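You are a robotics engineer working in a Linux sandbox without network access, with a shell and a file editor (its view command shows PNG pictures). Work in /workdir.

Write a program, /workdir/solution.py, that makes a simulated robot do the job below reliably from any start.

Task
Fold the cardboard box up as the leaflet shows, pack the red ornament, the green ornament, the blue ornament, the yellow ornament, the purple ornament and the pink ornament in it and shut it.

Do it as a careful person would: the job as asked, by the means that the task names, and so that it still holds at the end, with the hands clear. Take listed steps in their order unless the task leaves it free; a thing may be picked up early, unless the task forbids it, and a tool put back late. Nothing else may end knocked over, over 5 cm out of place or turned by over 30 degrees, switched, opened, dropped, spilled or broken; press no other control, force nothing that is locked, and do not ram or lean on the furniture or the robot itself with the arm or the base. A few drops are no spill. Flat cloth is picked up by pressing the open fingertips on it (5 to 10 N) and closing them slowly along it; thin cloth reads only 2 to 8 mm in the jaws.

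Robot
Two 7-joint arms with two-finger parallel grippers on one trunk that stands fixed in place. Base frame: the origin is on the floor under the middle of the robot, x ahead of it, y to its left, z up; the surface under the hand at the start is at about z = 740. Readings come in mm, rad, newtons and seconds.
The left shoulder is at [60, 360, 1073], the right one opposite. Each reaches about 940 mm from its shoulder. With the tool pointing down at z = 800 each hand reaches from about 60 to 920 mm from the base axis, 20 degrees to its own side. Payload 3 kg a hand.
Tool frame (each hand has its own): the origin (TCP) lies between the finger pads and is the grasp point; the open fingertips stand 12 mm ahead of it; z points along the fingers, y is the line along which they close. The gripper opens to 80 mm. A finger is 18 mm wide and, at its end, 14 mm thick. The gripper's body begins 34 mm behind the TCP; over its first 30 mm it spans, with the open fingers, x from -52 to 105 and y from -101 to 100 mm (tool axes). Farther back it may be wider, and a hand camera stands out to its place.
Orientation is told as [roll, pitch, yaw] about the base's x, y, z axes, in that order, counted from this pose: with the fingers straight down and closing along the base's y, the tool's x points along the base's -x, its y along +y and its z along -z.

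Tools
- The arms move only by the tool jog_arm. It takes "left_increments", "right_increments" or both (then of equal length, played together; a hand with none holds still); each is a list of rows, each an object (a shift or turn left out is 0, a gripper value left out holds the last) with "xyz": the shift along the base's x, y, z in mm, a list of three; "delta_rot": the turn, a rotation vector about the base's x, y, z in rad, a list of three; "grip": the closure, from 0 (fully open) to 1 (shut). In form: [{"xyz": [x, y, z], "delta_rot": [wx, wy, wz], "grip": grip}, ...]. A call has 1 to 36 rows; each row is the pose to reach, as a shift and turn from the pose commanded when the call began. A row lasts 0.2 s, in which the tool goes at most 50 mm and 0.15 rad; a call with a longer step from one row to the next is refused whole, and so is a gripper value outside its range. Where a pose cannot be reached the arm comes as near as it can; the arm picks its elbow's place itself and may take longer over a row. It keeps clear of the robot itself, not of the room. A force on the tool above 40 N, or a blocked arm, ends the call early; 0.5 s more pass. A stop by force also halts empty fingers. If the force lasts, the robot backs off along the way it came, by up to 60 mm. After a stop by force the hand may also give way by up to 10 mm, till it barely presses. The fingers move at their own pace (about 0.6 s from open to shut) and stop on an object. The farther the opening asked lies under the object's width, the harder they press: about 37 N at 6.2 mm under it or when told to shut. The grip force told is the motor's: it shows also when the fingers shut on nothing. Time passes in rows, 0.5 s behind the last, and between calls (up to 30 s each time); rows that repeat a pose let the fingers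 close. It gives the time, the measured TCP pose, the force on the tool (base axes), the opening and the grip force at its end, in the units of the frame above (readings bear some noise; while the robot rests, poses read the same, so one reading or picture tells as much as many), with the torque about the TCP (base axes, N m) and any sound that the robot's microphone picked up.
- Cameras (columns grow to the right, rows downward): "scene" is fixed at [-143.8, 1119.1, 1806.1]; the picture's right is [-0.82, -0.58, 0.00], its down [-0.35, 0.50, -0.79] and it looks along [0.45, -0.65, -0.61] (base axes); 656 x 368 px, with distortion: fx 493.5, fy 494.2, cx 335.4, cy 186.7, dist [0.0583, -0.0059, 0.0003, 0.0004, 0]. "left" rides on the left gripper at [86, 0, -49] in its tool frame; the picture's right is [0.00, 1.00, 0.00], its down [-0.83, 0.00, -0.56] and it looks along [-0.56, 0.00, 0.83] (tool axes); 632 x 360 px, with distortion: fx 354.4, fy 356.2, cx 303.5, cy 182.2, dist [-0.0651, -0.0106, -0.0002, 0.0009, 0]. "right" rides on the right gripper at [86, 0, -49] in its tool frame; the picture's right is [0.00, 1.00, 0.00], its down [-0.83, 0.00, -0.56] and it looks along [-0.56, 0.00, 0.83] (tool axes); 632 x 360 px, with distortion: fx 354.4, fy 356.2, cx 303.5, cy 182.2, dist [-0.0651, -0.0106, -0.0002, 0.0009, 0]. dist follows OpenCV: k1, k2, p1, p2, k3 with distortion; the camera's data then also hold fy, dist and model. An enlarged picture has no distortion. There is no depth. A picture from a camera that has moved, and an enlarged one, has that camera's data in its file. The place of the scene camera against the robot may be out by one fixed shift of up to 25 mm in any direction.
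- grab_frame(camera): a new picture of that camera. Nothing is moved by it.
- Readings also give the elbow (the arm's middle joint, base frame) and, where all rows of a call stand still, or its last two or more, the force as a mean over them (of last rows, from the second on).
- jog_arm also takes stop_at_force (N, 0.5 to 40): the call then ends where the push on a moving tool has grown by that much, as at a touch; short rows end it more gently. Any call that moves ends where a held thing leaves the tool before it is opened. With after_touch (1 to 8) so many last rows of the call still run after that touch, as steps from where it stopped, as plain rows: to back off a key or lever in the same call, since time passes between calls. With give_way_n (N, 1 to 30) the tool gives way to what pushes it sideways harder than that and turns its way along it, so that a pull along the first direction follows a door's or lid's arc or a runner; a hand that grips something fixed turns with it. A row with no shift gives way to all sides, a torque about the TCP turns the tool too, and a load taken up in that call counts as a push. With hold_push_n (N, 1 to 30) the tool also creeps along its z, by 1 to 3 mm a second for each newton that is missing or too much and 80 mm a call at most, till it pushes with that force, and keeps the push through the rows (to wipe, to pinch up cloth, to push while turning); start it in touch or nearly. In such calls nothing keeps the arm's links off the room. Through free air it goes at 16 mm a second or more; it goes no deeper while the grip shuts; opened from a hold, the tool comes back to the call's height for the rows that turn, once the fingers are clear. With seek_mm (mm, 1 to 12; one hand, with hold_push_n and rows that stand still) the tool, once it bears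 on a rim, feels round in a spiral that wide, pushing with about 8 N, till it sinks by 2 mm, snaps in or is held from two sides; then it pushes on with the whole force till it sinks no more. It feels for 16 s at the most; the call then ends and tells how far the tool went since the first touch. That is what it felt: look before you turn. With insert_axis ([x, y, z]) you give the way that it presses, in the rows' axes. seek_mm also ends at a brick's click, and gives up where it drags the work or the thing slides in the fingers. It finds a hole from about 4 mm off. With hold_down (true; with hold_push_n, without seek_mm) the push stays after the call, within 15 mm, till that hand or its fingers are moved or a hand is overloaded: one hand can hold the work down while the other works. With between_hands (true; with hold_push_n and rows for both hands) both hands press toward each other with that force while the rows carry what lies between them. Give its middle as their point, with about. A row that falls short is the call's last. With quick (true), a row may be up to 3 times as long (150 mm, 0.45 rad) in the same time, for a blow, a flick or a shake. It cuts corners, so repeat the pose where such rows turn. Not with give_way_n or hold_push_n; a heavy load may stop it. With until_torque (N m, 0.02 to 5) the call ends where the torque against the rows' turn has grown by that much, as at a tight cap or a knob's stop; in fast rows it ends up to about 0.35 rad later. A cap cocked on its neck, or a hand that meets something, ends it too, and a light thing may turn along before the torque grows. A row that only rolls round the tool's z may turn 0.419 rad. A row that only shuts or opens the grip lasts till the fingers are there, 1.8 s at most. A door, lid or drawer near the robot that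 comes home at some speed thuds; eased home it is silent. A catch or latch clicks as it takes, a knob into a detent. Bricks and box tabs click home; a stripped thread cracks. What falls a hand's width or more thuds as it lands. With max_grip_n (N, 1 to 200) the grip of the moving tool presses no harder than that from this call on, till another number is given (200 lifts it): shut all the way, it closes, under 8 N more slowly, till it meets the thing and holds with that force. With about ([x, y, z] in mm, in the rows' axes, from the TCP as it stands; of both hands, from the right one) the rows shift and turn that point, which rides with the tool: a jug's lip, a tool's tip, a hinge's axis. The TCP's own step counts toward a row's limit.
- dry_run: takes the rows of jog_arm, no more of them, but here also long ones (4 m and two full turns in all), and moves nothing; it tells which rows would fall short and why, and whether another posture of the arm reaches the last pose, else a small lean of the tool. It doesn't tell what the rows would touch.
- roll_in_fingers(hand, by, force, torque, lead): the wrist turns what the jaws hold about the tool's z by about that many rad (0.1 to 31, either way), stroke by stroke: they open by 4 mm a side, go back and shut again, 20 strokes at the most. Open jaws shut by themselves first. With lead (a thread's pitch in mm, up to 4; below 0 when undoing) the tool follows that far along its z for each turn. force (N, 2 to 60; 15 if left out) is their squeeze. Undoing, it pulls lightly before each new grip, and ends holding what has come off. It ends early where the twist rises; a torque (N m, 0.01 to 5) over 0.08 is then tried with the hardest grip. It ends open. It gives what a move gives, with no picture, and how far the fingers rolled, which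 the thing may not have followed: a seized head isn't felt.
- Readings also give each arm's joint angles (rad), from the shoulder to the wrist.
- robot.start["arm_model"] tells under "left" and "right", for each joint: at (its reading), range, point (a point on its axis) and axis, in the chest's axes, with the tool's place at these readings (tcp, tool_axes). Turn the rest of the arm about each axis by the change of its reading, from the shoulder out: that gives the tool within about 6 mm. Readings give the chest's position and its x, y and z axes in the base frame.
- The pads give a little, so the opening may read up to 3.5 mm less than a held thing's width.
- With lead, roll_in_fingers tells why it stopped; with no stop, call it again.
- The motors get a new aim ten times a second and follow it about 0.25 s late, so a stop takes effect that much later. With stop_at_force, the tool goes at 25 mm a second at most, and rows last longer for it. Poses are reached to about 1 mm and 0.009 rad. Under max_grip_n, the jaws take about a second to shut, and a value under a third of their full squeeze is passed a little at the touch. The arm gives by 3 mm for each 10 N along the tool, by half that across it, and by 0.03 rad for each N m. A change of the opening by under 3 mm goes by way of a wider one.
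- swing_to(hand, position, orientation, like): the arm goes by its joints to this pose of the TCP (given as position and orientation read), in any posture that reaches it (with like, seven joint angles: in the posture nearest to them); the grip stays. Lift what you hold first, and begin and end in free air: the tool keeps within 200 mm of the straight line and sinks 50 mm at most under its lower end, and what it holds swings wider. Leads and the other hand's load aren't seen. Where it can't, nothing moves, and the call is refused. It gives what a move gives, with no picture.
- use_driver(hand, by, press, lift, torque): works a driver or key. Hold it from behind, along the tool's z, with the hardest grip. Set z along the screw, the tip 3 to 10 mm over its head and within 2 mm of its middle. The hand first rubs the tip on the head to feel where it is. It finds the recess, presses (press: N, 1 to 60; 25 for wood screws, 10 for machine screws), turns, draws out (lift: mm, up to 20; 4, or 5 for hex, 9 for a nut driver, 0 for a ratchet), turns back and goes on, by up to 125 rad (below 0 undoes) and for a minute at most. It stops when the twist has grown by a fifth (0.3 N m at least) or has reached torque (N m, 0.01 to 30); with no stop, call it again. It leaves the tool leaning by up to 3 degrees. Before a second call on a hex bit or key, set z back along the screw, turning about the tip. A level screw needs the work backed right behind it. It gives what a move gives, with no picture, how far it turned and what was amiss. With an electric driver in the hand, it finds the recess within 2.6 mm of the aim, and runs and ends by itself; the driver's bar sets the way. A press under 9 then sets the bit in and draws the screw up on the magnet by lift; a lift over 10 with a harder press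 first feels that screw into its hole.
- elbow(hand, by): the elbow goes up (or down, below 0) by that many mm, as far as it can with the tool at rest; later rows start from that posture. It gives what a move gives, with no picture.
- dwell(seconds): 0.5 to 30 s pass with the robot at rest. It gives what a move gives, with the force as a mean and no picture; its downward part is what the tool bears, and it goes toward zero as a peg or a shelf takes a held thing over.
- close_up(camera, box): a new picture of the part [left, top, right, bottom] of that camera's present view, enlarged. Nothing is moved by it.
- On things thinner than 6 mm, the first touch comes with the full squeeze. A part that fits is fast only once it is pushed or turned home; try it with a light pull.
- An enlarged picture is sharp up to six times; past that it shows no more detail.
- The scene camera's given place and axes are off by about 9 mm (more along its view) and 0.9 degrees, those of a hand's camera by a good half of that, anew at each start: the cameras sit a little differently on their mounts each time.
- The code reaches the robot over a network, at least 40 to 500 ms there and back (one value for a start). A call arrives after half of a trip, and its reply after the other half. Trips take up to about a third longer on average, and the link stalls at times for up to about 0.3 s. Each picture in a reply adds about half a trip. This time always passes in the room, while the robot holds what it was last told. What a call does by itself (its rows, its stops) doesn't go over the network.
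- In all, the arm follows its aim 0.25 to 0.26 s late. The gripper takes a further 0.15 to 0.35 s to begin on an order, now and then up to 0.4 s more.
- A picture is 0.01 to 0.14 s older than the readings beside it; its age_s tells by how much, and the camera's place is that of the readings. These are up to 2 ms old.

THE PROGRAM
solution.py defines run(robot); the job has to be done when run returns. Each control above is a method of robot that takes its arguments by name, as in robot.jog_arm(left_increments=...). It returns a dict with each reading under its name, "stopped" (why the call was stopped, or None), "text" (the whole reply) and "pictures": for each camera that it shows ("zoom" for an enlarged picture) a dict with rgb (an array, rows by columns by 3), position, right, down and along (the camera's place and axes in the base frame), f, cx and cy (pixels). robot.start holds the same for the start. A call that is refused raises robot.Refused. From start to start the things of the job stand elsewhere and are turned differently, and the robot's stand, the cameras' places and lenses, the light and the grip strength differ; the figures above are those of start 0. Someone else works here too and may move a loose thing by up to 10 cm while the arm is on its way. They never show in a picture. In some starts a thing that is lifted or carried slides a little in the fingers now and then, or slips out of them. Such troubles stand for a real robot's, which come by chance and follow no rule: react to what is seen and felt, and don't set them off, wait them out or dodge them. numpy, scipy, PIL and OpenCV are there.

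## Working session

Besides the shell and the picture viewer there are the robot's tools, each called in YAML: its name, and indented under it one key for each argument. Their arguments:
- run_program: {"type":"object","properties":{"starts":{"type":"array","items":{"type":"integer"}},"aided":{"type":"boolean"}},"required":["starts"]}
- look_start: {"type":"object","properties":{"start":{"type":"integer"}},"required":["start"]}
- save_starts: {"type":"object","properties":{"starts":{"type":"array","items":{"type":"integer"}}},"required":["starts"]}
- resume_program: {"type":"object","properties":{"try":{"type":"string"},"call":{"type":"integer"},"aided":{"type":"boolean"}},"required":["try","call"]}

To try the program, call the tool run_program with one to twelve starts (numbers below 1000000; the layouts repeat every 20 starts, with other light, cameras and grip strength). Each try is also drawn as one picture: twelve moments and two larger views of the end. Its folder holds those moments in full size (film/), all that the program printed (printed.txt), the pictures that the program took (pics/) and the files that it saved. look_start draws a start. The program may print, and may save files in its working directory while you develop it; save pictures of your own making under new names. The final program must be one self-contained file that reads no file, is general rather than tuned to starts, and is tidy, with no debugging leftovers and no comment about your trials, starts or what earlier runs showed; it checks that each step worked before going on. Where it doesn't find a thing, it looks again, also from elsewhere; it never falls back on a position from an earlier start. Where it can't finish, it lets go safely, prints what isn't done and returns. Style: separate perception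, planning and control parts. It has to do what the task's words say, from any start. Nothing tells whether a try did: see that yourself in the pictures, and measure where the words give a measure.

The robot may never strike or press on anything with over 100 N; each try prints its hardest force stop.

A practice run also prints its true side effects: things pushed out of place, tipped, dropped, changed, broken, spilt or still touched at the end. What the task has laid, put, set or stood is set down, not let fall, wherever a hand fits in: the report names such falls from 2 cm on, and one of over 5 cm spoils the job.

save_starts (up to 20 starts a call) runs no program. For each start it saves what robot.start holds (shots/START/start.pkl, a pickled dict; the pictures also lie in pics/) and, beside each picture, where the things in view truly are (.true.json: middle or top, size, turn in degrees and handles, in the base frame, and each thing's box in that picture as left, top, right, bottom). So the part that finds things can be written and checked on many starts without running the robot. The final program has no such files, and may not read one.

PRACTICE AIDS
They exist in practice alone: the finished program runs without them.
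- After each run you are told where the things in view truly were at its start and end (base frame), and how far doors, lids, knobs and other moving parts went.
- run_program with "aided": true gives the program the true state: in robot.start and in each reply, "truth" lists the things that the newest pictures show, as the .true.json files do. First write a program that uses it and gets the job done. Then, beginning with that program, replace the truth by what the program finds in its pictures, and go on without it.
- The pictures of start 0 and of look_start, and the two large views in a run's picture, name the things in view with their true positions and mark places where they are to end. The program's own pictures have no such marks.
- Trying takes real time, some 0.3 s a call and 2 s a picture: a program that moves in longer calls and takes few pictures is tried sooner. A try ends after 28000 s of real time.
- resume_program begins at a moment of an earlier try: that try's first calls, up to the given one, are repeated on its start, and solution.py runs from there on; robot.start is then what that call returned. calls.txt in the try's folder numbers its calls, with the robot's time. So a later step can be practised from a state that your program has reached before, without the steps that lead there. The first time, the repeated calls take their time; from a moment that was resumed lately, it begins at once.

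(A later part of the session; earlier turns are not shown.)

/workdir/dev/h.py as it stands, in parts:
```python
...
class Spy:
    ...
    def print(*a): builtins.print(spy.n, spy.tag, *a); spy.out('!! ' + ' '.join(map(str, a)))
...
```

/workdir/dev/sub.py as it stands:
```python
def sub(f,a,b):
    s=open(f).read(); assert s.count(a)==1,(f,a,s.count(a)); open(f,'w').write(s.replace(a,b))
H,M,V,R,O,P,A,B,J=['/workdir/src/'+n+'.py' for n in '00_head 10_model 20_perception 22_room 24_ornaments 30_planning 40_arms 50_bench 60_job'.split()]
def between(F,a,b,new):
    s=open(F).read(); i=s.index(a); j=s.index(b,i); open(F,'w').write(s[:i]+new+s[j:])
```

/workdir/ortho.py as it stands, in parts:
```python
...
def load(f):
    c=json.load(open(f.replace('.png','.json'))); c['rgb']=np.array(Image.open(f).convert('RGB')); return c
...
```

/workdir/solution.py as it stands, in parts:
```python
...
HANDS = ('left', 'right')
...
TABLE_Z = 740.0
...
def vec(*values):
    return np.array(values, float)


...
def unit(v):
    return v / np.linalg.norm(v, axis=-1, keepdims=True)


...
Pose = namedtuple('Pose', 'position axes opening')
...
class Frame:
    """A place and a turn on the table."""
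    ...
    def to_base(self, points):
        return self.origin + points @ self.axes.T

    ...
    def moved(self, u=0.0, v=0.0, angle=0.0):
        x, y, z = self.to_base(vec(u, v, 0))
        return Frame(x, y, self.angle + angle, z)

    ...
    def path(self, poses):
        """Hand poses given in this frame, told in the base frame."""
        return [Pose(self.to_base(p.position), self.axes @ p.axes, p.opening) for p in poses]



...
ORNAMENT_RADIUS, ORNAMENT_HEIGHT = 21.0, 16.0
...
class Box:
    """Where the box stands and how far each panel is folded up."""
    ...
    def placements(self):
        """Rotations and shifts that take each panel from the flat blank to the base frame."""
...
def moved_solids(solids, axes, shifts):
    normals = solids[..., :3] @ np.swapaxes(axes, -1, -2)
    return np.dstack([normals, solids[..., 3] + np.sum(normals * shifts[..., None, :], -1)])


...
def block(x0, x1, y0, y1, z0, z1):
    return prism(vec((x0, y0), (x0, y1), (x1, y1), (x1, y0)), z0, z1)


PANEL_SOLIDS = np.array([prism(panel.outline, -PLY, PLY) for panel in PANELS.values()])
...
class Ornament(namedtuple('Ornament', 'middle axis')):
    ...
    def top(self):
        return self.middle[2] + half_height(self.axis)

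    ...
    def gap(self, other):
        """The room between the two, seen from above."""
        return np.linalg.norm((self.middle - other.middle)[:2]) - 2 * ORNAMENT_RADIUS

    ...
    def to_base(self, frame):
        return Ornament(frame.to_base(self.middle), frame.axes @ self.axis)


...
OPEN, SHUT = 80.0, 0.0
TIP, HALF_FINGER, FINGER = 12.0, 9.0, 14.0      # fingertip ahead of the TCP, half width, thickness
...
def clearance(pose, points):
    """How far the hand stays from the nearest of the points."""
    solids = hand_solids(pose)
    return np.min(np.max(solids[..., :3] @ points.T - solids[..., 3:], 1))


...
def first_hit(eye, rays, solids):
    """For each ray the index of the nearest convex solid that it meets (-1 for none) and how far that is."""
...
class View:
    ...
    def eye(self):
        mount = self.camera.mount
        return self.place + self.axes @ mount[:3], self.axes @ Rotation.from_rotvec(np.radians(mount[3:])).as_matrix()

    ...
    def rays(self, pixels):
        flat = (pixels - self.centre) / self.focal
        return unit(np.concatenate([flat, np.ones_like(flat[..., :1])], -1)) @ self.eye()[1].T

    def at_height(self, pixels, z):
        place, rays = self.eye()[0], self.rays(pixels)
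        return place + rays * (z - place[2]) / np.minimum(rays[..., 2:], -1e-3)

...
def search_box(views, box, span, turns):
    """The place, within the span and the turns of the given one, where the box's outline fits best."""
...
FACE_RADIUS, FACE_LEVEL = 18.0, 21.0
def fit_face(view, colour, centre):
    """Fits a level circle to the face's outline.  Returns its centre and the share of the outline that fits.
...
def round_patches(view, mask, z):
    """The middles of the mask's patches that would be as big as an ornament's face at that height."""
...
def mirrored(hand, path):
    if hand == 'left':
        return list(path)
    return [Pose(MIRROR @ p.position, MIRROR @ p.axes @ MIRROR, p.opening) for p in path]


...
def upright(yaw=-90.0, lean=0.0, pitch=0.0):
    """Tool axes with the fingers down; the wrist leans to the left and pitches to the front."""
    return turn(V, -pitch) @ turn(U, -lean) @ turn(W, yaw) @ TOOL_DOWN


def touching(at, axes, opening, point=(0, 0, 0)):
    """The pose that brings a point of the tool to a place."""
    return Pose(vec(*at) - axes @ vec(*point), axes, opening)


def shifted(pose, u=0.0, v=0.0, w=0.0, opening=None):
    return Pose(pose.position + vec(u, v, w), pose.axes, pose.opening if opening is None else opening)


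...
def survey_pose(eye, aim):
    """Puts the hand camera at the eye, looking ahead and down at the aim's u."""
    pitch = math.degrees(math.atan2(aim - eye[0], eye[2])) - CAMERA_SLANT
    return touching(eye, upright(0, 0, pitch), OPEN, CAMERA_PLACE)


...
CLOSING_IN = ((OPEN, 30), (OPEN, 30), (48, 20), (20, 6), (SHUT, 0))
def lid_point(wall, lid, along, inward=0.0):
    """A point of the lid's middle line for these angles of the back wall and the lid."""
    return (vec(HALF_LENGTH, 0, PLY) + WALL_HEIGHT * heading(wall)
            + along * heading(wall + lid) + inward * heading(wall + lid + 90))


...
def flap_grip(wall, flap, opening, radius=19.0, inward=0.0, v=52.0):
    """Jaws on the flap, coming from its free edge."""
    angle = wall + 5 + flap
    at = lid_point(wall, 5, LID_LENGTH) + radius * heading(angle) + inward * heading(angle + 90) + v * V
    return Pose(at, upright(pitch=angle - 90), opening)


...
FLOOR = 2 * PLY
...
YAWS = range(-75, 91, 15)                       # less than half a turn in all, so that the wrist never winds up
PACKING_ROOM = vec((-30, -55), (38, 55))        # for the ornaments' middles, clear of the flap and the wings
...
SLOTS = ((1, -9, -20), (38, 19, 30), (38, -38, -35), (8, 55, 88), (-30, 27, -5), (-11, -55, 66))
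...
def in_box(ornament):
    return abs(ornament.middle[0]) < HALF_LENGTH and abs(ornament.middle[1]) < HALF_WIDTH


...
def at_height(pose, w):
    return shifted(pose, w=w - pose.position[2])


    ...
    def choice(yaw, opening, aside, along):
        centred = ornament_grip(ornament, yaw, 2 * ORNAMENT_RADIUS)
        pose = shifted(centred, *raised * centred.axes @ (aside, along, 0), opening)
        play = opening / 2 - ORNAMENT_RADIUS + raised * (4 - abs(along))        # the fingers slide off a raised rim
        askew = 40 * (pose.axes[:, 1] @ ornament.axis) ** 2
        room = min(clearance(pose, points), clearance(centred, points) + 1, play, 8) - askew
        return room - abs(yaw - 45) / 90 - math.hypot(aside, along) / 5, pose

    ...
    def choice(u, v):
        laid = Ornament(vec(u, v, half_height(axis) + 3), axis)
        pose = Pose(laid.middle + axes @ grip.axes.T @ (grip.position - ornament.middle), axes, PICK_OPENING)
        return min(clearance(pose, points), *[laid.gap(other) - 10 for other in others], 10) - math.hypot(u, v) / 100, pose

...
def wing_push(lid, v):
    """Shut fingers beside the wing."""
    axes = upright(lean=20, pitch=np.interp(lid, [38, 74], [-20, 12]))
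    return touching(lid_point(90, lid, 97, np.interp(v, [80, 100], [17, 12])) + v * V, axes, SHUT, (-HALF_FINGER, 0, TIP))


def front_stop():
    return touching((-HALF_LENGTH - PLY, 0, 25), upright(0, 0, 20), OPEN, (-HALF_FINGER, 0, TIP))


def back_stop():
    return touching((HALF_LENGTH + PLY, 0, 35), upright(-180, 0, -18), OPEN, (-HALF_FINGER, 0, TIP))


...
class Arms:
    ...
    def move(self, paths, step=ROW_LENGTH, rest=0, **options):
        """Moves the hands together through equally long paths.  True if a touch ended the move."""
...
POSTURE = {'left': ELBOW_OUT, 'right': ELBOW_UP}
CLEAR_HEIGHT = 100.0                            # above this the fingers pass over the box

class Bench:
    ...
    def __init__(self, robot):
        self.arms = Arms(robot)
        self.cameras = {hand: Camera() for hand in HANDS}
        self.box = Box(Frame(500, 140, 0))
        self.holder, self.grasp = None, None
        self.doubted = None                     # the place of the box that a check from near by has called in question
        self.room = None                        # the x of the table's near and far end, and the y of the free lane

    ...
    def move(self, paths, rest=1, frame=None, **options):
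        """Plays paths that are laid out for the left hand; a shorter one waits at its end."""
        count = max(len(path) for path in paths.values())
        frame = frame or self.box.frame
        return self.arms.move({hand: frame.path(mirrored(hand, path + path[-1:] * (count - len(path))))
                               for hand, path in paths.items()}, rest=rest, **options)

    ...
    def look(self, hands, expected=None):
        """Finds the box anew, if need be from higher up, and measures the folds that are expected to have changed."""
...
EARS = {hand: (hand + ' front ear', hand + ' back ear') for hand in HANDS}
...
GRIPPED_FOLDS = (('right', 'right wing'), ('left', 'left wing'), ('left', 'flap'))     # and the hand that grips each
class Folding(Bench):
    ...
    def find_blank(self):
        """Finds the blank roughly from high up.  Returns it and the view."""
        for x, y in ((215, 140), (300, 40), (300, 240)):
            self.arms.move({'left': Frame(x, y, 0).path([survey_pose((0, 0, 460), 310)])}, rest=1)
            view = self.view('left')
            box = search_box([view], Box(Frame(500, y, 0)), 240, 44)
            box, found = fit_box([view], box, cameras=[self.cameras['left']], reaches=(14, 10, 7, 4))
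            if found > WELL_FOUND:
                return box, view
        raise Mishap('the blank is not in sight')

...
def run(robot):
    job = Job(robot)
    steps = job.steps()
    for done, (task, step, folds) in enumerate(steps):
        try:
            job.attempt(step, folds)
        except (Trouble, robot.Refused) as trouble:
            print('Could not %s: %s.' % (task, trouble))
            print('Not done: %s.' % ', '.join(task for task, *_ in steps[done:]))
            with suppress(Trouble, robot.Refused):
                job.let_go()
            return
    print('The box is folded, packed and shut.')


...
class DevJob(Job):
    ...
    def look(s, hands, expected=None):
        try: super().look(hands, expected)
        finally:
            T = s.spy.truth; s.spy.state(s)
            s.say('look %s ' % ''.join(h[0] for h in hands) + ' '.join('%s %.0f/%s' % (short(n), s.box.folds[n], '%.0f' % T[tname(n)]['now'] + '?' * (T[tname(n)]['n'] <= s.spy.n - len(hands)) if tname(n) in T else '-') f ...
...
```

```bash
cd /workdir; ls runs | tail -20; for r in 093_start82 093_start84 093_start89; do echo == $r; grep -n -i "stop" runs/$r/calls.txt | head -8; cat runs/$r/printed.txt | head -8; done; sed -n 1,80p dev/chk.py; cat dev/h.py
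```

```text
083_start69
084_start45
085_start45
086_start22
087_start22
088_start22
089_start22
090_start22
091_start22
092_start80
092_start81
092_start83
092_start86
092_start88
093_start82
093_start84
093_start85
093_start87
093_start89
094_start89
== 093_start82
13 square_up Try 1: the arm was stopped: stopped in row 8 (left hand): the force on the tool passed its limit at 40 N (the readings are from after the stop); the commanded pose is now the measured one.
116 fold_ear right -1 Try 1: the arm was stopped: stopped in row 2 (left hand): the force on the tool passed its limit at 40 N (the readings are from after the stop); the commanded pose is now the measured one.
398 shut_lid ALL DONE 673 s
== 093_start84
13 square_up Try 1: the arm was stopped: stopped in row 26 (left hand): the force on the tool passed its limit at 40 N (the readings are from after the stop); the commanded pose is now the measured one.
397 shut_lid ALL DONE 691 s
== 093_start89
13 square_up Try 1: the arm was stopped: stopped in row 3 (left hand): the force on the tool passed its limit at 40 N (the readings are from after the stop); the commanded pose is now the measured one.
28 square_up Try 2: the arm was stopped: stopped in row 8 (left hand): the force on the tool passed its limit at 40 N (the readings are from after the stop); the commanded pose is now the measured one.
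399 shut_lid ALL DONE 708 s
"""offline check of fold estimates against the truth"""
exec(open('/workdir/dev/off.py').read())
def tname(n): return 'cardboard box ' + n.replace(' wing', ' lid wing').replace('flap', 'lid flap')
def states(L):
    S={}; T={}
    for n,tag,name,kw,d in L:
        for t in d.get('truth') or []: T[t['name']]=t
        if 'cardboard box' in T:
            t=T['cardboard box']; S[n]=Box(Frame(*t['centre'][:2],t['yaw']+90),{k:T[tname(k)]['now'] for k in NAMES if tname(k) in T})
    return S
def prepare(run):
    L=load(run); cams={h:Camera() for h in HANDS}; Vs=views_of(L,cams); S=states(L)
    fit_box(Vs[:5],S[Vs[4].n],cameras=list(cams.values()))
    return L,{v.n:v for v in Vs},S
def prepare2(run):
    """views by call, true states, and the program's own states"""
    L=load(run); ST=pickle.load(open(glob.glob(f'/workdir/runs/{run}*/states.pkl')[0],'rb')); cams={h:Camera() for h in HANDS}
    for h in HANDS: cams[h].mount,cams[h].white=ST[-1][1]['cams'][h]
    return L,{v.n:v for v in views_of(L,cams)},states(L),{n:Box(Frame(*s['frame']),s['folds']) for n,s in ST}
def wire(v,box,z=1):
    im=cv2.resize(np.clip(v.rgb*1.2,0,255).astype(np.uint8),None,fx=z,fy=z,interpolation=cv2.INTER_CUBIC)
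    m,f,rim=projected_edges(v,box); px=v.project(m); ok=v.contains(px)&(v.meets(px,box)[1]>np.linalg.norm(m-v.eye()[0],axis=1)-6)
    for p in px[ok]: cv2.circle(im,tuple(((p+.5)*z*16-8).astype(int)),12,(0,255,255),-1,cv2.LINE_AA,4)
    return im
def dump(run,a,b,hands='lr'):
    L=load(run); S=states(L)
    for n,tag,name,kw,d in L[a:b+1]:
        if name=='grab_frame': continue
        F=S[n].frame; o=''
        for h in HANDS:
            if h[0] in hands:
                p=rpose(d,h); o+=' | %s %s o%.1f F%s'%(h[0],np.round(F.to_local(p.position+TIP*p.axes[:,2]),1),p.opening,np.round(vec(*d[h+'_wrist_force'])@F.axes).astype(int))
        T=' '.join(''.join(w[0] for w in t['name'].split()[2:])+'%.0f'%t['now'] for t in d.get('truth') or [] if 'now' in t and abs(t['now'])>.6)
        print(n,name[:3],''.join(k[0]+str(len(v)) for k,v in kw.items() if 'incr' in k),o,T,(d.get('stopped') or '')[:50])
def moves(run,key,tol=2,a=0,b=9999):
    """calls at which a thing is first seen at a new place"""
    last=None
    for n,tag,name,kw,d in load(run)[a:b+1]:
        for t in d.get('truth') or []:
            if t['name']==key:
                c=vec(*t['centre'])
                if last is None or np.abs(c-last[1]).max()>tol: print(key,'%s->%d'%(last and seen,n),tag,c,'tilt',t.get('tilt')); last=(n,c)
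                seen=n


# ---------------- dev harness ----------------
import pickle, time
np.set_printoptions(precision=1, suppress=True, linewidth=200)
class Spy:
    """wraps the robot, logs every call"""
    def __init__(s, robot):
        s.r = robot; s.Refused = robot.Refused; s.start = robot.start; s.log = []; s.truth = {}; s.n = 0; s.tag = ''; s.lines = []; s.states = []
        s.keep('start', {}, robot.start)
    def keep(s, name, kw, r):
        for t in r.get('truth') or []: s.truth[t['name']] = dict(t, n=s.n)
        d = {k: v for k, v in r.items() if k not in ('pictures', 'arm_model')}
        d['pictures'] = {c: dict(p, rgb=cv2.imencode('.png', p['rgb'])[1]) for c, p in (r.get('pictures') or {}).items()}
        s.log.append((s.n, s.tag, name, kw, d))
        if name != 'start':
            txt = [l for l in r['text'].split('\n') if l and not l.startswith(('left_', 'right_', 'chest', 'clock', 'left joints', 'right joints', 'stops so far'))]
            txt = ' | '.join(txt)
            if txt and name not in ('grab_frame', 'close_up') and 'as much as was asked' not in txt: s.out('  # %d %s' % (s.n, txt[:260]))
    def __getattr__(s, name):
        def call(**kw):
            s.n += 1
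            try: r = getattr(s.r, name)(**kw)
            except s.Refused as e:
                print('  # REFUSED', s.n, name, e); s.n -= 1; raise
            s.keep(name, kw, r); return r
        return call
    def out(s, t): s.lines.append(t)
    def state(s, J):
        fr = lambda f: (*f.origin[:2], f.angle)
        s.states.append((s.n, dict(frame=fr(J.box.frame), folds=dict(J.box.folds), holder=J.holder, grasp=J.grasp, loose={c: tuple(o) for c, o in J.loose.items()}, packed={c: tuple(o) for c, o in J.packed.items()},
             room=J.room, cams={h: (c.mount.copy(), c.white) for h, c in J.cameras.items()})))
    def save(s):
        pickle.dump(s.log, open('log.pkl', 'wb')); pickle.dump(s.states, open('states.pkl', 'wb')); open('dev.txt', 'w').write('\n'.join(s.lines) + '\n')
    def box(s):
        t = s.truth['cardboard box']; return Frame(t['centre'][0], t['centre'][1], t['yaw'] + 90)
    def angles(s):
        return ' '.join(''.join(w[0] for w in k.split()[2:]) + (':' if t['n'] >= s.n - 1 else '?') + '%.0f' % t['now'] for k, t in sorted(s.truth.items()) if 'now' in t and abs(t['now']) > 0.6)
def run(robot):
    global print
    spy = Spy(robot); import builtins
    def print(*a): builtins.print(spy.n, spy.tag, *a); spy.out('!! ' + ' '.join(map(str, a)))
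    try: main(spy)
    except Trouble as e: print('TROUBLE', e)
    finally: spy.save()
```

```bash
cd /workdir; cat > /tmp/a.py <<'E'
exec(open('/workdir/dev/chk.py').read())
for run,a,b in (('093_start82',11,14),('093_start84',11,14),('093_start89',11,14),('093_start89',26,29),('093_start82',113,117)):
    L=load(run); print('==',run)
    for n,tag,name,kw,d in L[a:b+1]:
        if name=='grab_frame': continue
        li=kw.get('left_increments')
        print(n,name,len(li or []),'t',d['clock'],'pos',d['left_position'],'F',d['left_wrist_force'],'j',np.round(d['left_joint angles'],2).tolist(),'elb',d['left_elbow'], 'last',np.round(li[-1]['xyz'],1) if li else None, (d.get('stopped') or '')[:22])
E
timeout 200 python3 /tmp/a.py
```

```text
== 093_start82
12 jog_arm 11 t 14.5 pos [351.6, 242.8, 756.4] F [-0.6, 0.9, 5.1] j [0.48, 0.28, -0.17, 2.84, -0.56, 0.12, -0.38] elb [212.0, 294.3, 1354.1] last [  0.   0. -90.] 
13 jog_arm 36 t 16.6 pos [356.8, 245.3, 756.5] F [0.1, 0.8, 0.3] j [0.47, 0.28, -0.17, 2.83, -0.58, 0.12, -0.43] elb [215.2, 297.5, 1353.3] last [40.4 16.   0. ] stopped in row 8 (left
14 jog_arm 2 t 18.0 pos [356.8, 245.3, 756.5] F [0.7, 0.2, -0.2] j [0.47, 0.28, -0.17, 2.83, -0.58, 0.12, -0.43] elb [215.2, 297.5, 1353.3] last [0. 0. 0.] 
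== 093_start84
12 jog_arm 11 t 15.2 pos [374.5, 266.8, 756.3] F [-0.7, 2.3, 9.1] j [0.52, 0.3, -0.27, 2.82, -0.55, 0.1, -0.63] elb [217.6, 296.1, 1350.2] last [  0.   0. -90.] 
13 jog_arm 32 t 21.1 pos [406.1, 273.4, 756.4] F [0.3, -0.3, 0.8] j [0.42, 0.33, -0.22, 2.75, -0.6, 0.11, -0.81] elb [231.9, 304.4, 1345.3] last [40.7  7.9  0. ] stopped in row 26 (lef
14 jog_arm 2 t 23.0 pos [406.1, 273.4, 756.4] F [0.5, 0.2, 0.0] j [0.42, 0.33, -0.22, 2.75, -0.6, 0.11, -0.81] elb [231.9, 304.4, 1345.3] last [0. 0. 0.] 
== 093_start89
12 jog_arm 11 t 16.4 pos [409.2, 259.2, 756.2] F [-1.5, 2.6, 8.9] j [0.46, 0.33, -0.19, 2.73, -0.39, 0.16, -0.71] elb [225.8, 294.5, 1342.9] last [  0.   0. -90.] 
13 jog_arm 36 t 17.7 pos [410.3, 259.2, 756.4] F [0.9, -0.3, 0.0] j [0.45, 0.33, -0.19, 2.73, -0.39, 0.16, -0.72] elb [229.0, 297.5, 1342.9] last [50.1  7.1  0. ] stopped in row 3 (left
14 jog_arm 2 t 19.2 pos [410.3, 259.2, 756.4] F [-0.1, -0.3, 0.9] j [0.45, 0.33, -0.19, 2.73, -0.39, 0.16, -0.72] elb [229.0, 297.5, 1342.9] last [0. 0. 0.] 
== 093_start89
26 jog_arm 11 t 34.0 pos [409.1, 258.9, 756.1] F [-1.9, 0.7, 9.8] j [2.1, -0.82, -2.06, 2.6, -1.49, 0.84, -0.04] elb [252.2, 541.0, 1257.4] last [  0.   0. -90.] 
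27 jog_arm 36 t 41.9 pos [453.2, 265.5, 756.3] F [-3.3, 2.1, 7.9] j [2.13, -0.86, -2.07, 2.5, -1.49, 0.87, -0.34] elb [262.7, 544.6, 1248.6] last [45.   6.6  0. ] 
28 jog_arm 9 t 44.0 pos [461.3, 265.9, 756.2] F [0.0, 0.7, 0.4] j [2.14, -0.87, -2.07, 2.48, -1.48, 0.87, -0.36] elb [263.4, 545.9, 1244.0] last [11.1  0.   0. ] stopped in row 8 (left
29 jog_arm 2 t 45.4 pos [461.1, 265.7, 756.2] F [-0.2, 0.4, -1.6] j [2.14, -0.87, -2.07, 2.48, -1.48, 0.87, -0.36] elb [263.4, 545.9, 1244.0] last [0. 0. 0.] 
== 093_start82
113 jog_arm 0 t 192.5 pos [616.7, 139.8, 754.9] F [-6.8, 3.3, 24.9] j [0.39, 0.68, -0.01, 1.99, 0.01, 0.47, 0.35] elb [305.1, 262.5, 1268.7] last None 
114 swing_to 0 t 193.5 pos [616.7, 139.7, 754.9] F [-7.7, 3.0, 24.6] j [0.39, 0.68, -0.01, 1.99, 0.01, 0.47, 0.35] elb [305.1, 262.5, 1268.7] last None 
116 jog_arm 2 t 195.7 pos [616.4, 139.7, 755.3] F [-0.3, -0.5, 2.6] j [0.39, 0.68, -0.01, 1.99, 0.01, 0.47, 0.35] elb [300.2, 262.0, 1267.2] last [ 0.  0. 75.] stopped in row 2 (left
117 jog_arm 2 t 196.7 pos [616.4, 139.7, 755.3] F [-0.5, 0.3, 0.6] j [0.39, 0.68, -0.01, 1.99, 0.01, 0.47, 0.35] elb [300.2, 262.0, 1267.2] last [0. 0. 0.] 
```

```bash
cd /workdir; cp -r src src_bak_1750; ./mk2; awk 'length>120{print FILENAME": "FNR": "length}' src/*.py | wc -l; awk 'length>120{print FILENAME":"FNR": "$0}' src/*.py; cat > dev/unused.py <<'E'
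import ast,re,collections
src=open('/workdir/solution.py').read(); T=ast.parse(src)
loads=collections.Counter()
for n in ast.walk(T):
    if isinstance(n,ast.Name) and isinstance(n.ctx,ast.Load): loads[n.id]+=1
    if isinstance(n,ast.Attribute) and isinstance(n.ctx,ast.Load): loads[n.attr]+=1
for n in ast.walk(T):
    if isinstance(n,(ast.FunctionDef,ast.ClassDef)) and not loads[n.name] and not n.name.startswith('__'): print('unused def',n.name)
    if isinstance(n,ast.Attribute) and isinstance(n.ctx,ast.Store) and not loads[n.attr]: print('unused attr',n.attr)
    if isinstance(n,(ast.Import,ast.ImportFrom)):
        for a in n.names:
            if not loads[a.asname or a.name]: print('unused import',a.name)
for n in T.body:
    if isinstance(n,ast.Assign):
        for m in ast.walk(n):
            if isinstance(m,ast.Name) and isinstance(m.ctx,ast.Store) and not loads[m.id]: print('unused global',m.id)
for f in ast.walk(T):
    if isinstance(f,ast.FunctionDef):
        l={m.id for m in ast.walk(f) if isinstance(m,ast.Name) and isinstance(m.ctx,ast.Load)}
        for m in ast.walk(f):
            if isinstance(m,ast.Name) and isinstance(m.ctx,ast.Store) and m.id not in l and m.id!='_': print('unused local',f.name,m.id)
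        for a in f.args.args:
            if a.arg not in l and a.arg!='self': print('unused arg',f.name,a.arg)
import builtins
defined=set(dir(builtins))
for n in ast.walk(T):
    if isinstance(n,(ast.FunctionDef,ast.ClassDef)): defined.add(n.name)
    if isinstance(n,ast.Name) and isinstance(n.ctx,ast.Store): defined.add(n.id)
    if isinstance(n,ast.arg): defined.add(n.arg)
    if isinstance(n,ast.ExceptHandler) and n.name: defined.add(n.name)
    if isinstance(n,(ast.Import,ast.ImportFrom)): defined|={a.asname or a.name for a in n.names}
for n in ast.walk(T):
    if isinstance(n,ast.Name) and isinstance(n.ctx,ast.Load) and n.id not in defined: print('UNDEFINED',n.id,n.lineno)
E
python3 dev/unused.py
```

```text
32
src/10_model.py:176:                         block(-52, 0, -25, 25, -90, -45), block(0, 106, -26, 26, -90, -34), block(-57, 57, -57, 57, -330, -105)])
src/20_perception.py:85:         solids = self.hands if box is None else np.concatenate([moved_solids(PANEL_SOLIDS, *box.placements()), self.hands])
src/20_perception.py:163:         slopes = np.stack([(places(values + 0.01 * step, matches) - now) / 0.01 for step in np.eye(len(values))], 1)[good]
src/22_room.py:20:         step = (ndimage.maximum_filter(np.where(apart, tint, -np.inf), 5)     # unlike a thing, a tinted light has no rim
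src/22_room.py:30:     return places[taken & (places < low)].max(initial=places[0]), places[taken & (places > high)].min(initial=places[-1])
src/24_ornaments.py:31:             return np.append(np.linalg.norm(view.at_height(edge, c[2]) - c, axis=1) - FACE_RADIUS, (c[2] - height) / slack)
src/24_ornaments.py:60:         fits = [fit_face(view, colour, middle) for middle in round_patches(view, mask, TABLE_Z + levels.get(colour, FACE_LEVEL))]
src/24_ornaments.py:75:     points = [face + ORNAMENT_HEIGHT / 2 * W, back - ORNAMENT_HEIGHT / 2 * W] + [ORNAMENT_RADIUS * ring + w * W for w in levels]
src/24_ornaments.py:83:     bark = np.clip(np.min([(0.02 - green) / 0.05, (green + 0.3) / 0.08, (tint - 0.12) / 0.1, (view.light - 2.4) / 0.4], 0), 0, 1)
src/24_ornaments.py:127:     for shift, swing, count in ((10, 9, 4000), (5, 0.4, 40), (3, 0.25, 30), (2, 0.15, 20), (1, 0.1, 20), (0.6, 0.05, 20)):
src/24_ornaments.py:129:         middles, axes = middles + random.normal(0, shift, middles.shape), unit(axes + random.normal(0, swing, axes.shape))
src/30_planning.py:253:     """The fingertip low on the inner wall; then jaws that shut slightly upward, so that the tabs slide over the floor."""
src/30_planning.py:330:              flap_grip(55, 7, OPEN, 19, 25)] + [flap_grip(62, 0, opening, 19, inward) for opening, inward in CLOSING_IN])
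src/30_planning.py:427:     return Pose(place + (ornament.top() + TIP) * W, upright(45), SHUT), (-20 if in_box(ornament) else 20) * unit(place + 1e-6)
src/30_planning.py:439:         return min(clearance(pose, points), *[laid.gap(other) - 10 for other in others], 10) - math.hypot(u, v) / 100, pose
src/30_planning.py:441:     return max((choice(u, v) for u, v in product(range(-80, 41, 10), range(-300, -139, 10))), key=lambda found: found[0])[1]
src/30_planning.py:454:     u, v, yaw = next((slot for slot in SLOTS if all(np.linalg.norm(slot[:2] - other.middle[:2]) > 15 for other in packed)))
src/30_planning.py:455:     near = [(*np.clip((u + du, v + dv), *PACKING_ROOM), yaw + dyaw) for dyaw, du, dv in product((0, -8, 8), *[(0, -2, 2)] * 2)]
src/30_planning.py:457:     on_top = [(*np.clip(other.middle[:2], *PACKING_ROOM), yaw, FLOOR + ORNAMENT_HEIGHT) for other in packed for yaw in YAWS]
src/30_planning.py:488:     return touching(lid_point(90, lid, 97, np.interp(v, [80, 100], [17, 12])) + v * V, axes, SHUT, (-HALF_FINGER, 0, TIP))
src/30_planning.py:519:     return [shifted(front_stop(), u=-15), shifted(front_stop(), u=-40, w=35), Pose(vec(-110, 110, 110), upright(-45), SHUT),
src/30_planning.py:539:     come = ([Pose(vec(100, 60, 150), back_stop().axes, OPEN), shifted(back_stop(), u=6, w=55), shifted(back_stop(), u=6),
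src/30_planning.py:541:             [Pose(vec(-120, 60, 150), first.axes, first.opening), shifted(first, u=-18, w=40), shifted(first, u=-16, w=12),
src/40_arms.py:83:         if abs(pose.opening - self.halted.get(hand, math.inf)) > 3:     # for a smaller change they would open wide first
src/50_bench.py:35:         self.arms.move({hand: [frame.path(mirrored(hand, [pose]))[0] for frame in frames] for hand, pose in poses.items()},
src/60_job.py:12: CURLED = {'front wall': 50, 'wall top': 57, 'inner wall': 33}       # how the front strip springs back unless it is latched
src/60_job.py:95:         self.look(HANDS, {hand + ' side': 88, other + ' side': self.box.folds[other + ' side'], **dict.fromkeys(EARS[hand], -20)})
src/60_job.py:166:         """The jaws slide down and take the inner wall along; if that is not enough, the other hand presses on its top."""
src/60_job.py:195:         grip, bend, leave = (flap_paths if fold == 'flap' else wing_paths)(self.box.folds['back wall'], self.box.folds['lid'])
src/60_job.py:456:                 *[('fold the %s front ear in' % hand, partial(self.fold_ear, hand, -1), (hand + ' front ear',)) for hand in HANDS],
src/60_job.py:459:                 *[('fold the %s back ear in' % hand, partial(self.fold_ear, hand, 1), (hand + ' back ear',)) for hand in HANDS],
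src/60_job.py:461:                 *[('fold the ' + fold, partial(self.bend_by_grip, hand, fold), ('back wall', 'lid', fold)) for hand, fold in GRIPPED_FOLDS],
unused def run
```

```bash
cd /workdir; cat > /tmp/e.py <<'E'
exec(open('/workdir/dev/sub.py').read())
sub(M,"""                        block(-52, 0, -25, 25, -90, -45), block(0, 106, -26, 26, -90, -34), block(-57, 57, -57, 57, -330, -105)])""",
"""                        block(-52, 0, -25, 25, -90, -45), block(0, 106, -26, 26, -90, -34),
                        block(-57, 57, -57, 57, -330, -105)])""")
sub(V,"""        solids = self.hands if box is None else np.concatenate([moved_solids(PANEL_SOLIDS, *box.placements()), self.hands])
        return first_hit(self.eye()[0], self.rays(pixels), solids)""",
"""        card = [moved_solids(PANEL_SOLIDS, *box.placements())] if box else []
        return first_hit(self.eye()[0], self.rays(pixels), np.concatenate([*card, self.hands]))""")
sub(V,"""        slopes = np.stack([(places(values + 0.01 * step, matches) - now) / 0.01 for step in np.eye(len(values))], 1)[good]
""","""        nudged = [places(values + 0.01 * step, matches) for step in np.eye(len(values))]
        slopes = ((np.array(nudged) - now) / 0.01).T[good]
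""")
sub(R,"""        step = (ndimage.maximum_filter(np.where(apart, tint, -np.inf), 5)     # unlike a thing, a tinted light has no rim
""","""        step = (ndimage.maximum_filter(np.where(apart, tint, -np.inf), 5)     # things have rims, tinted light has none
""")
sub(R,"""    return places[taken & (places < low)].max(initial=places[0]), places[taken & (places > high)].min(initial=places[-1])""",
"""    return (places[taken & (places < low)].max(initial=places[0]),
            places[taken & (places > high)].min(initial=places[-1]))""")
sub(O,"""            return np.append(np.linalg.norm(view.at_height(edge, c[2]) - c, axis=1) - FACE_RADIUS, (c[2] - height) / slack)""",
"""            off_circle = np.linalg.norm(view.at_height(edge, c[2]) - c, axis=1) - FACE_RADIUS
            return np.append(off_circle, (c[2] - height) / slack)""")
sub(O,"""        fits = [fit_face(view, colour, middle) for middle in round_patches(view, mask, TABLE_Z + levels.get(colour, FACE_LEVEL))]
""","""        patches = round_patches(view, mask, TABLE_Z + levels.get(colour, FACE_LEVEL))
        fits = [fit_face(view, colour, middle) for middle in patches]
""")
sub(O,"""    points = [face + ORNAMENT_HEIGHT / 2 * W, back - ORNAMENT_HEIGHT / 2 * W] + [ORNAMENT_RADIUS * ring + w * W for w in levels]
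""","""    side = [ORNAMENT_RADIUS * ring + w * W for w in levels]
    points = [face + ORNAMENT_HEIGHT / 2 * W, back - ORNAMENT_HEIGHT / 2 * W, *side]
""")
sub(O,"""    bark = np.clip(np.min([(0.02 - green) / 0.05, (green + 0.3) / 0.08, (tint - 0.12) / 0.1, (view.light - 2.4) / 0.4], 0), 0, 1)
""","""    margins = [(0.02 - green) / 0.05, (green + 0.3) / 0.08, (tint - 0.12) / 0.1, (view.light - 2.4) / 0.4]
    bark = np.clip(np.min(margins, 0), 0, 1)
""")
sub(O,"""    for shift, swing, count in ((10, 9, 4000), (5, 0.4, 40), (3, 0.25, 30), (2, 0.15, 20), (1, 0.1, 20), (0.6, 0.05, 20)):
""","""    rounds = ((10, 9, 4000), (5, 0.4, 40), (3, 0.25, 30), (2, 0.15, 20), (1, 0.1, 20), (0.6, 0.05, 20))
    for shift, swing, count in rounds:
""")
sub(O,"""        middles, axes = middles + random.normal(0, shift, middles.shape), unit(axes + random.normal(0, swing, axes.shape))
""","""        middles = middles + random.normal(0, shift, middles.shape)
        axes = unit(axes + random.normal(0, swing, axes.shape))
""")
sub(P,'''"""The fingertip low on the inner wall; then jaws that shut slightly upward, so that the tabs slide over the floor."""''',
'''"""The fingertip low on the inner wall; then jaws that shut slightly upward, to slide the tabs over the floor."""''')
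sub(P,"""             flap_grip(55, 7, OPEN, 19, 25)] + [flap_grip(62, 0, opening, 19, inward) for opening, inward in CLOSING_IN])""",
"""             flap_grip(55, 7, OPEN, 19, 25)]
            + [flap_grip(62, 0, opening, 19, inward) for opening, inward in CLOSING_IN])""")
sub(P,"""    return Pose(place + (ornament.top() + TIP) * W, upright(45), SHUT), (-20 if in_box(ornament) else 20) * unit(place + 1e-6)""",
"""    way = (-20 if in_box(ornament) else 20) * unit(place + 1e-6)
    return Pose(place + (ornament.top() + TIP) * W, upright(45), SHUT), way""")
sub(P,"""        return min(clearance(pose, points), *[laid.gap(other) - 10 for other in others], 10) - math.hypot(u, v) / 100, pose

    return max((choice(u, v) for u, v in product(range(-80, 41, 10), range(-300, -139, 10))), key=lambda found: found[0])[1]""",
"""        room = min(clearance(pose, points), *[laid.gap(other) - 10 for other in others], 10)
        return room - math.hypot(u, v) / 100, pose

    places = product(range(-80, 41, 10), range(-300, -139, 10))
    return max((choice(u, v) for u, v in places), key=lambda found: found[0])[1]""")
sub(P,"""    u, v, yaw = next((slot for slot in SLOTS if all(np.linalg.norm(slot[:2] - other.middle[:2]) > 15 for other in packed)))
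    near = [(*np.clip((u + du, v + dv), *PACKING_ROOM), yaw + dyaw) for dyaw, du, dv in product((0, -8, 8), *[(0, -2, 2)] * 2)]
""","""    u, v, yaw = next(slot for slot in SLOTS if all(math.dist(slot[:2], other.middle[:2]) > 15 for other in packed))
    near = [(*np.clip((u + du, v + dv), *PACKING_ROOM), yaw + dyaw)
            for dyaw, du, dv in product((0, -8, 8), (0, -2, 2), (0, -2, 2))]
""")
sub(P,"""    on_top = [(*np.clip(other.middle[:2], *PACKING_ROOM), yaw, FLOOR + ORNAMENT_HEIGHT) for other in packed for yaw in YAWS]
""","""    on_top = [(*np.clip(other.middle[:2], *PACKING_ROOM), yaw, FLOOR + ORNAMENT_HEIGHT)
              for other in packed for yaw in YAWS]
""")
sub(P,"""    return touching(lid_point(90, lid, 97, np.interp(v, [80, 100], [17, 12])) + v * V, axes, SHUT, (-HALF_FINGER, 0, TIP))""",
"""    at = lid_point(90, lid, 97, np.interp(v, [80, 100], [17, 12])) + v * V
    return touching(at, axes, SHUT, (-HALF_FINGER, 0, TIP))""")
sub(P,"""    return [shifted(front_stop(), u=-15), shifted(front_stop(), u=-40, w=35), Pose(vec(-110, 110, 110), upright(-45), SHUT),
            Pose(vec(-50, 150, 120), upright(), SHUT), wing_push(38, 112)]""",
"""    return [shifted(front_stop(), u=-15), shifted(front_stop(), u=-40, w=35),
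            Pose(vec(-110, 110, 110), upright(-45), SHUT), Pose(vec(-50, 150, 120), upright(), SHUT),
            wing_push(38, 112)]""")
sub(P,"""    come = ([Pose(vec(100, 60, 150), back_stop().axes, OPEN), shifted(back_stop(), u=6, w=55), shifted(back_stop(), u=6),
             back_stop()],
            [Pose(vec(-120, 60, 150), first.axes, first.opening), shifted(first, u=-18, w=40), shifted(first, u=-16, w=12),
             shifted(first, u=-10, w=3)])""",
"""    come = ([Pose(vec(100, 60, 150), back_stop().axes, OPEN), shifted(back_stop(), u=6, w=55),
             shifted(back_stop(), u=6), back_stop()],
            [Pose(vec(-120, 60, 150), first.axes, first.opening), shifted(first, u=-18, w=40),
             shifted(first, u=-16, w=12), shifted(first, u=-10, w=3)])""")
sub(A,"""> 3:     # for a smaller change they would open wide first""","""> 3:     # a smaller change would first open them wide""")
sub(B,"""        self.arms.move({hand: [frame.path(mirrored(hand, [pose]))[0] for frame in frames] for hand, pose in poses.items()},
                       rest=1, **options)""",
"""        paths = {hand: [frame.path(mirrored(hand, [pose]))[0] for frame in frames] for hand, pose in poses.items()}
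        self.arms.move(paths, rest=1, **options)""")
sub(B,"""        self.box = Box(Frame(500, 140, 0))
""","""        self.box = Box(Frame(*WORKPLACE, 0))    # till the blank is found, this is only a frame to move the hands in
""")
sub(B,"""CLEAR_HEIGHT = 100.0 ""","""WORKPLACE = 500.0, 140.0                        # x and y of the table's part that both hands can work on
CLEAR_HEIGHT = 100.0 """)
sub(J,"""        for x, y in ((215, 140), (300, 40), (300, 240)):
            self.arms.move({'left': Frame(x, y, 0).path([survey_pose((0, 0, 460), 310)])}, rest=1)
            view = self.view('left')
            box = search_box([view], Box(Frame(500, y, 0)), 240, 44)
""","""        for back, aside in ((285, 0), (200, -100), (200, 100)):
            middle = Frame(*WORKPLACE, 0).moved(v=aside)
            self.move({'left': [survey_pose((-back, 0, 460), 310 - back)]}, frame=middle)
            view = self.view('left')
            box = search_box([view], Box(middle), 240, 44)
""")
sub(J,"""CURLED = {'front wall': 50, 'wall top': 57, 'inner wall': 33}       # how the front strip springs back unless it is latched""",
"""CURLED = {'front wall': 50, 'wall top': 57, 'inner wall': 33}       # how the front strip springs back unless latched""")
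sub(J,"""        self.look(HANDS, {hand + ' side': 88, other + ' side': self.box.folds[other + ' side'], **dict.fromkeys(EARS[hand], -20)})
""","""        self.look(HANDS, {hand + ' side': 88, other + ' side': self.box.folds[other + ' side'],
                          **dict.fromkeys(EARS[hand], -20)})
""")
sub(J,'''"""The jaws slide down and take the inner wall along; if that is not enough, the other hand presses on its top."""''',
'''"""The jaws slide down and take the inner wall along; if need be, the other hand presses on its top."""''')
sub(J,"""        grip, bend, leave = (flap_paths if fold == 'flap' else wing_paths)(self.box.folds['back wall'], self.box.folds['lid'])
""","""        plan = flap_paths if fold == 'flap' else wing_paths
        grip, bend, leave = plan(self.box.folds['back wall'], self.box.folds['lid'])
""")
sub(J,"""                *[('fold the %s front ear in' % hand, partial(self.fold_ear, hand, -1), (hand + ' front ear',)) for hand in HANDS],
""","""                *[('fold the %s in' % EARS[hand][0], partial(self.fold_ear, hand, -1), EARS[hand][:1])
                  for hand in HANDS],
""")
sub(J,"""                *[('fold the %s back ear in' % hand, partial(self.fold_ear, hand, 1), (hand + ' back ear',)) for hand in HANDS],
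""","""                *[('fold the %s in' % EARS[hand][1], partial(self.fold_ear, hand, 1), EARS[hand][1:])
                  for hand in HANDS],
""")
sub(J,"""                *[('fold the ' + fold, partial(self.bend_by_grip, hand, fold), ('back wall', 'lid', fold)) for hand, fold in GRIPPED_FOLDS],
""","""                *[('fold the ' + fold, partial(self.bend_by_grip, hand, fold), ('back wall', 'lid', fold))
                  for hand, fold in GRIPPED_FOLDS],
""")
sub(J,"""        except (Trouble, robot.Refused) as trouble:
            print('Could not""","""        except Exception as trouble:            # whatever it was, the hands have to let go
            print('Could not""")
sub(H,"""        return [Pose(self.to_base(p.position), self.axes @ p.axes, p.opening) for p in poses]

""","""        return [Pose(self.to_base(p.position), self.axes @ p.axes, p.opening) for p in poses]
""") if open(H).read().endswith('\n\n') else None
E
python3 /tmp/e.py; ./mk2; awk 'length>120{print FILENAME":"FNR": "$0}' src/*.py; python3 dev/unused.py; grep -n -B4 -A1 '^# =====' solution.py | grep -c '^[0-9]*-$'; python3 - <<'E'
import re
s=open('/workdir/solution.py').read()
print('3+ blank lines:',len(re.findall(r'\n\n\n\n',s)),'trailing ws:',len(re.findall(r'[ \t]+\n',s)))
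E
which pycodestyle flake8 pylint 2>/dev/null
```

```text
unused def run
21
3+ blank lines: 0 trailing ws: 0
```

```bash
cd /workdir; cp solution.py sol_tidy1.py
```

```text
(no output)
```

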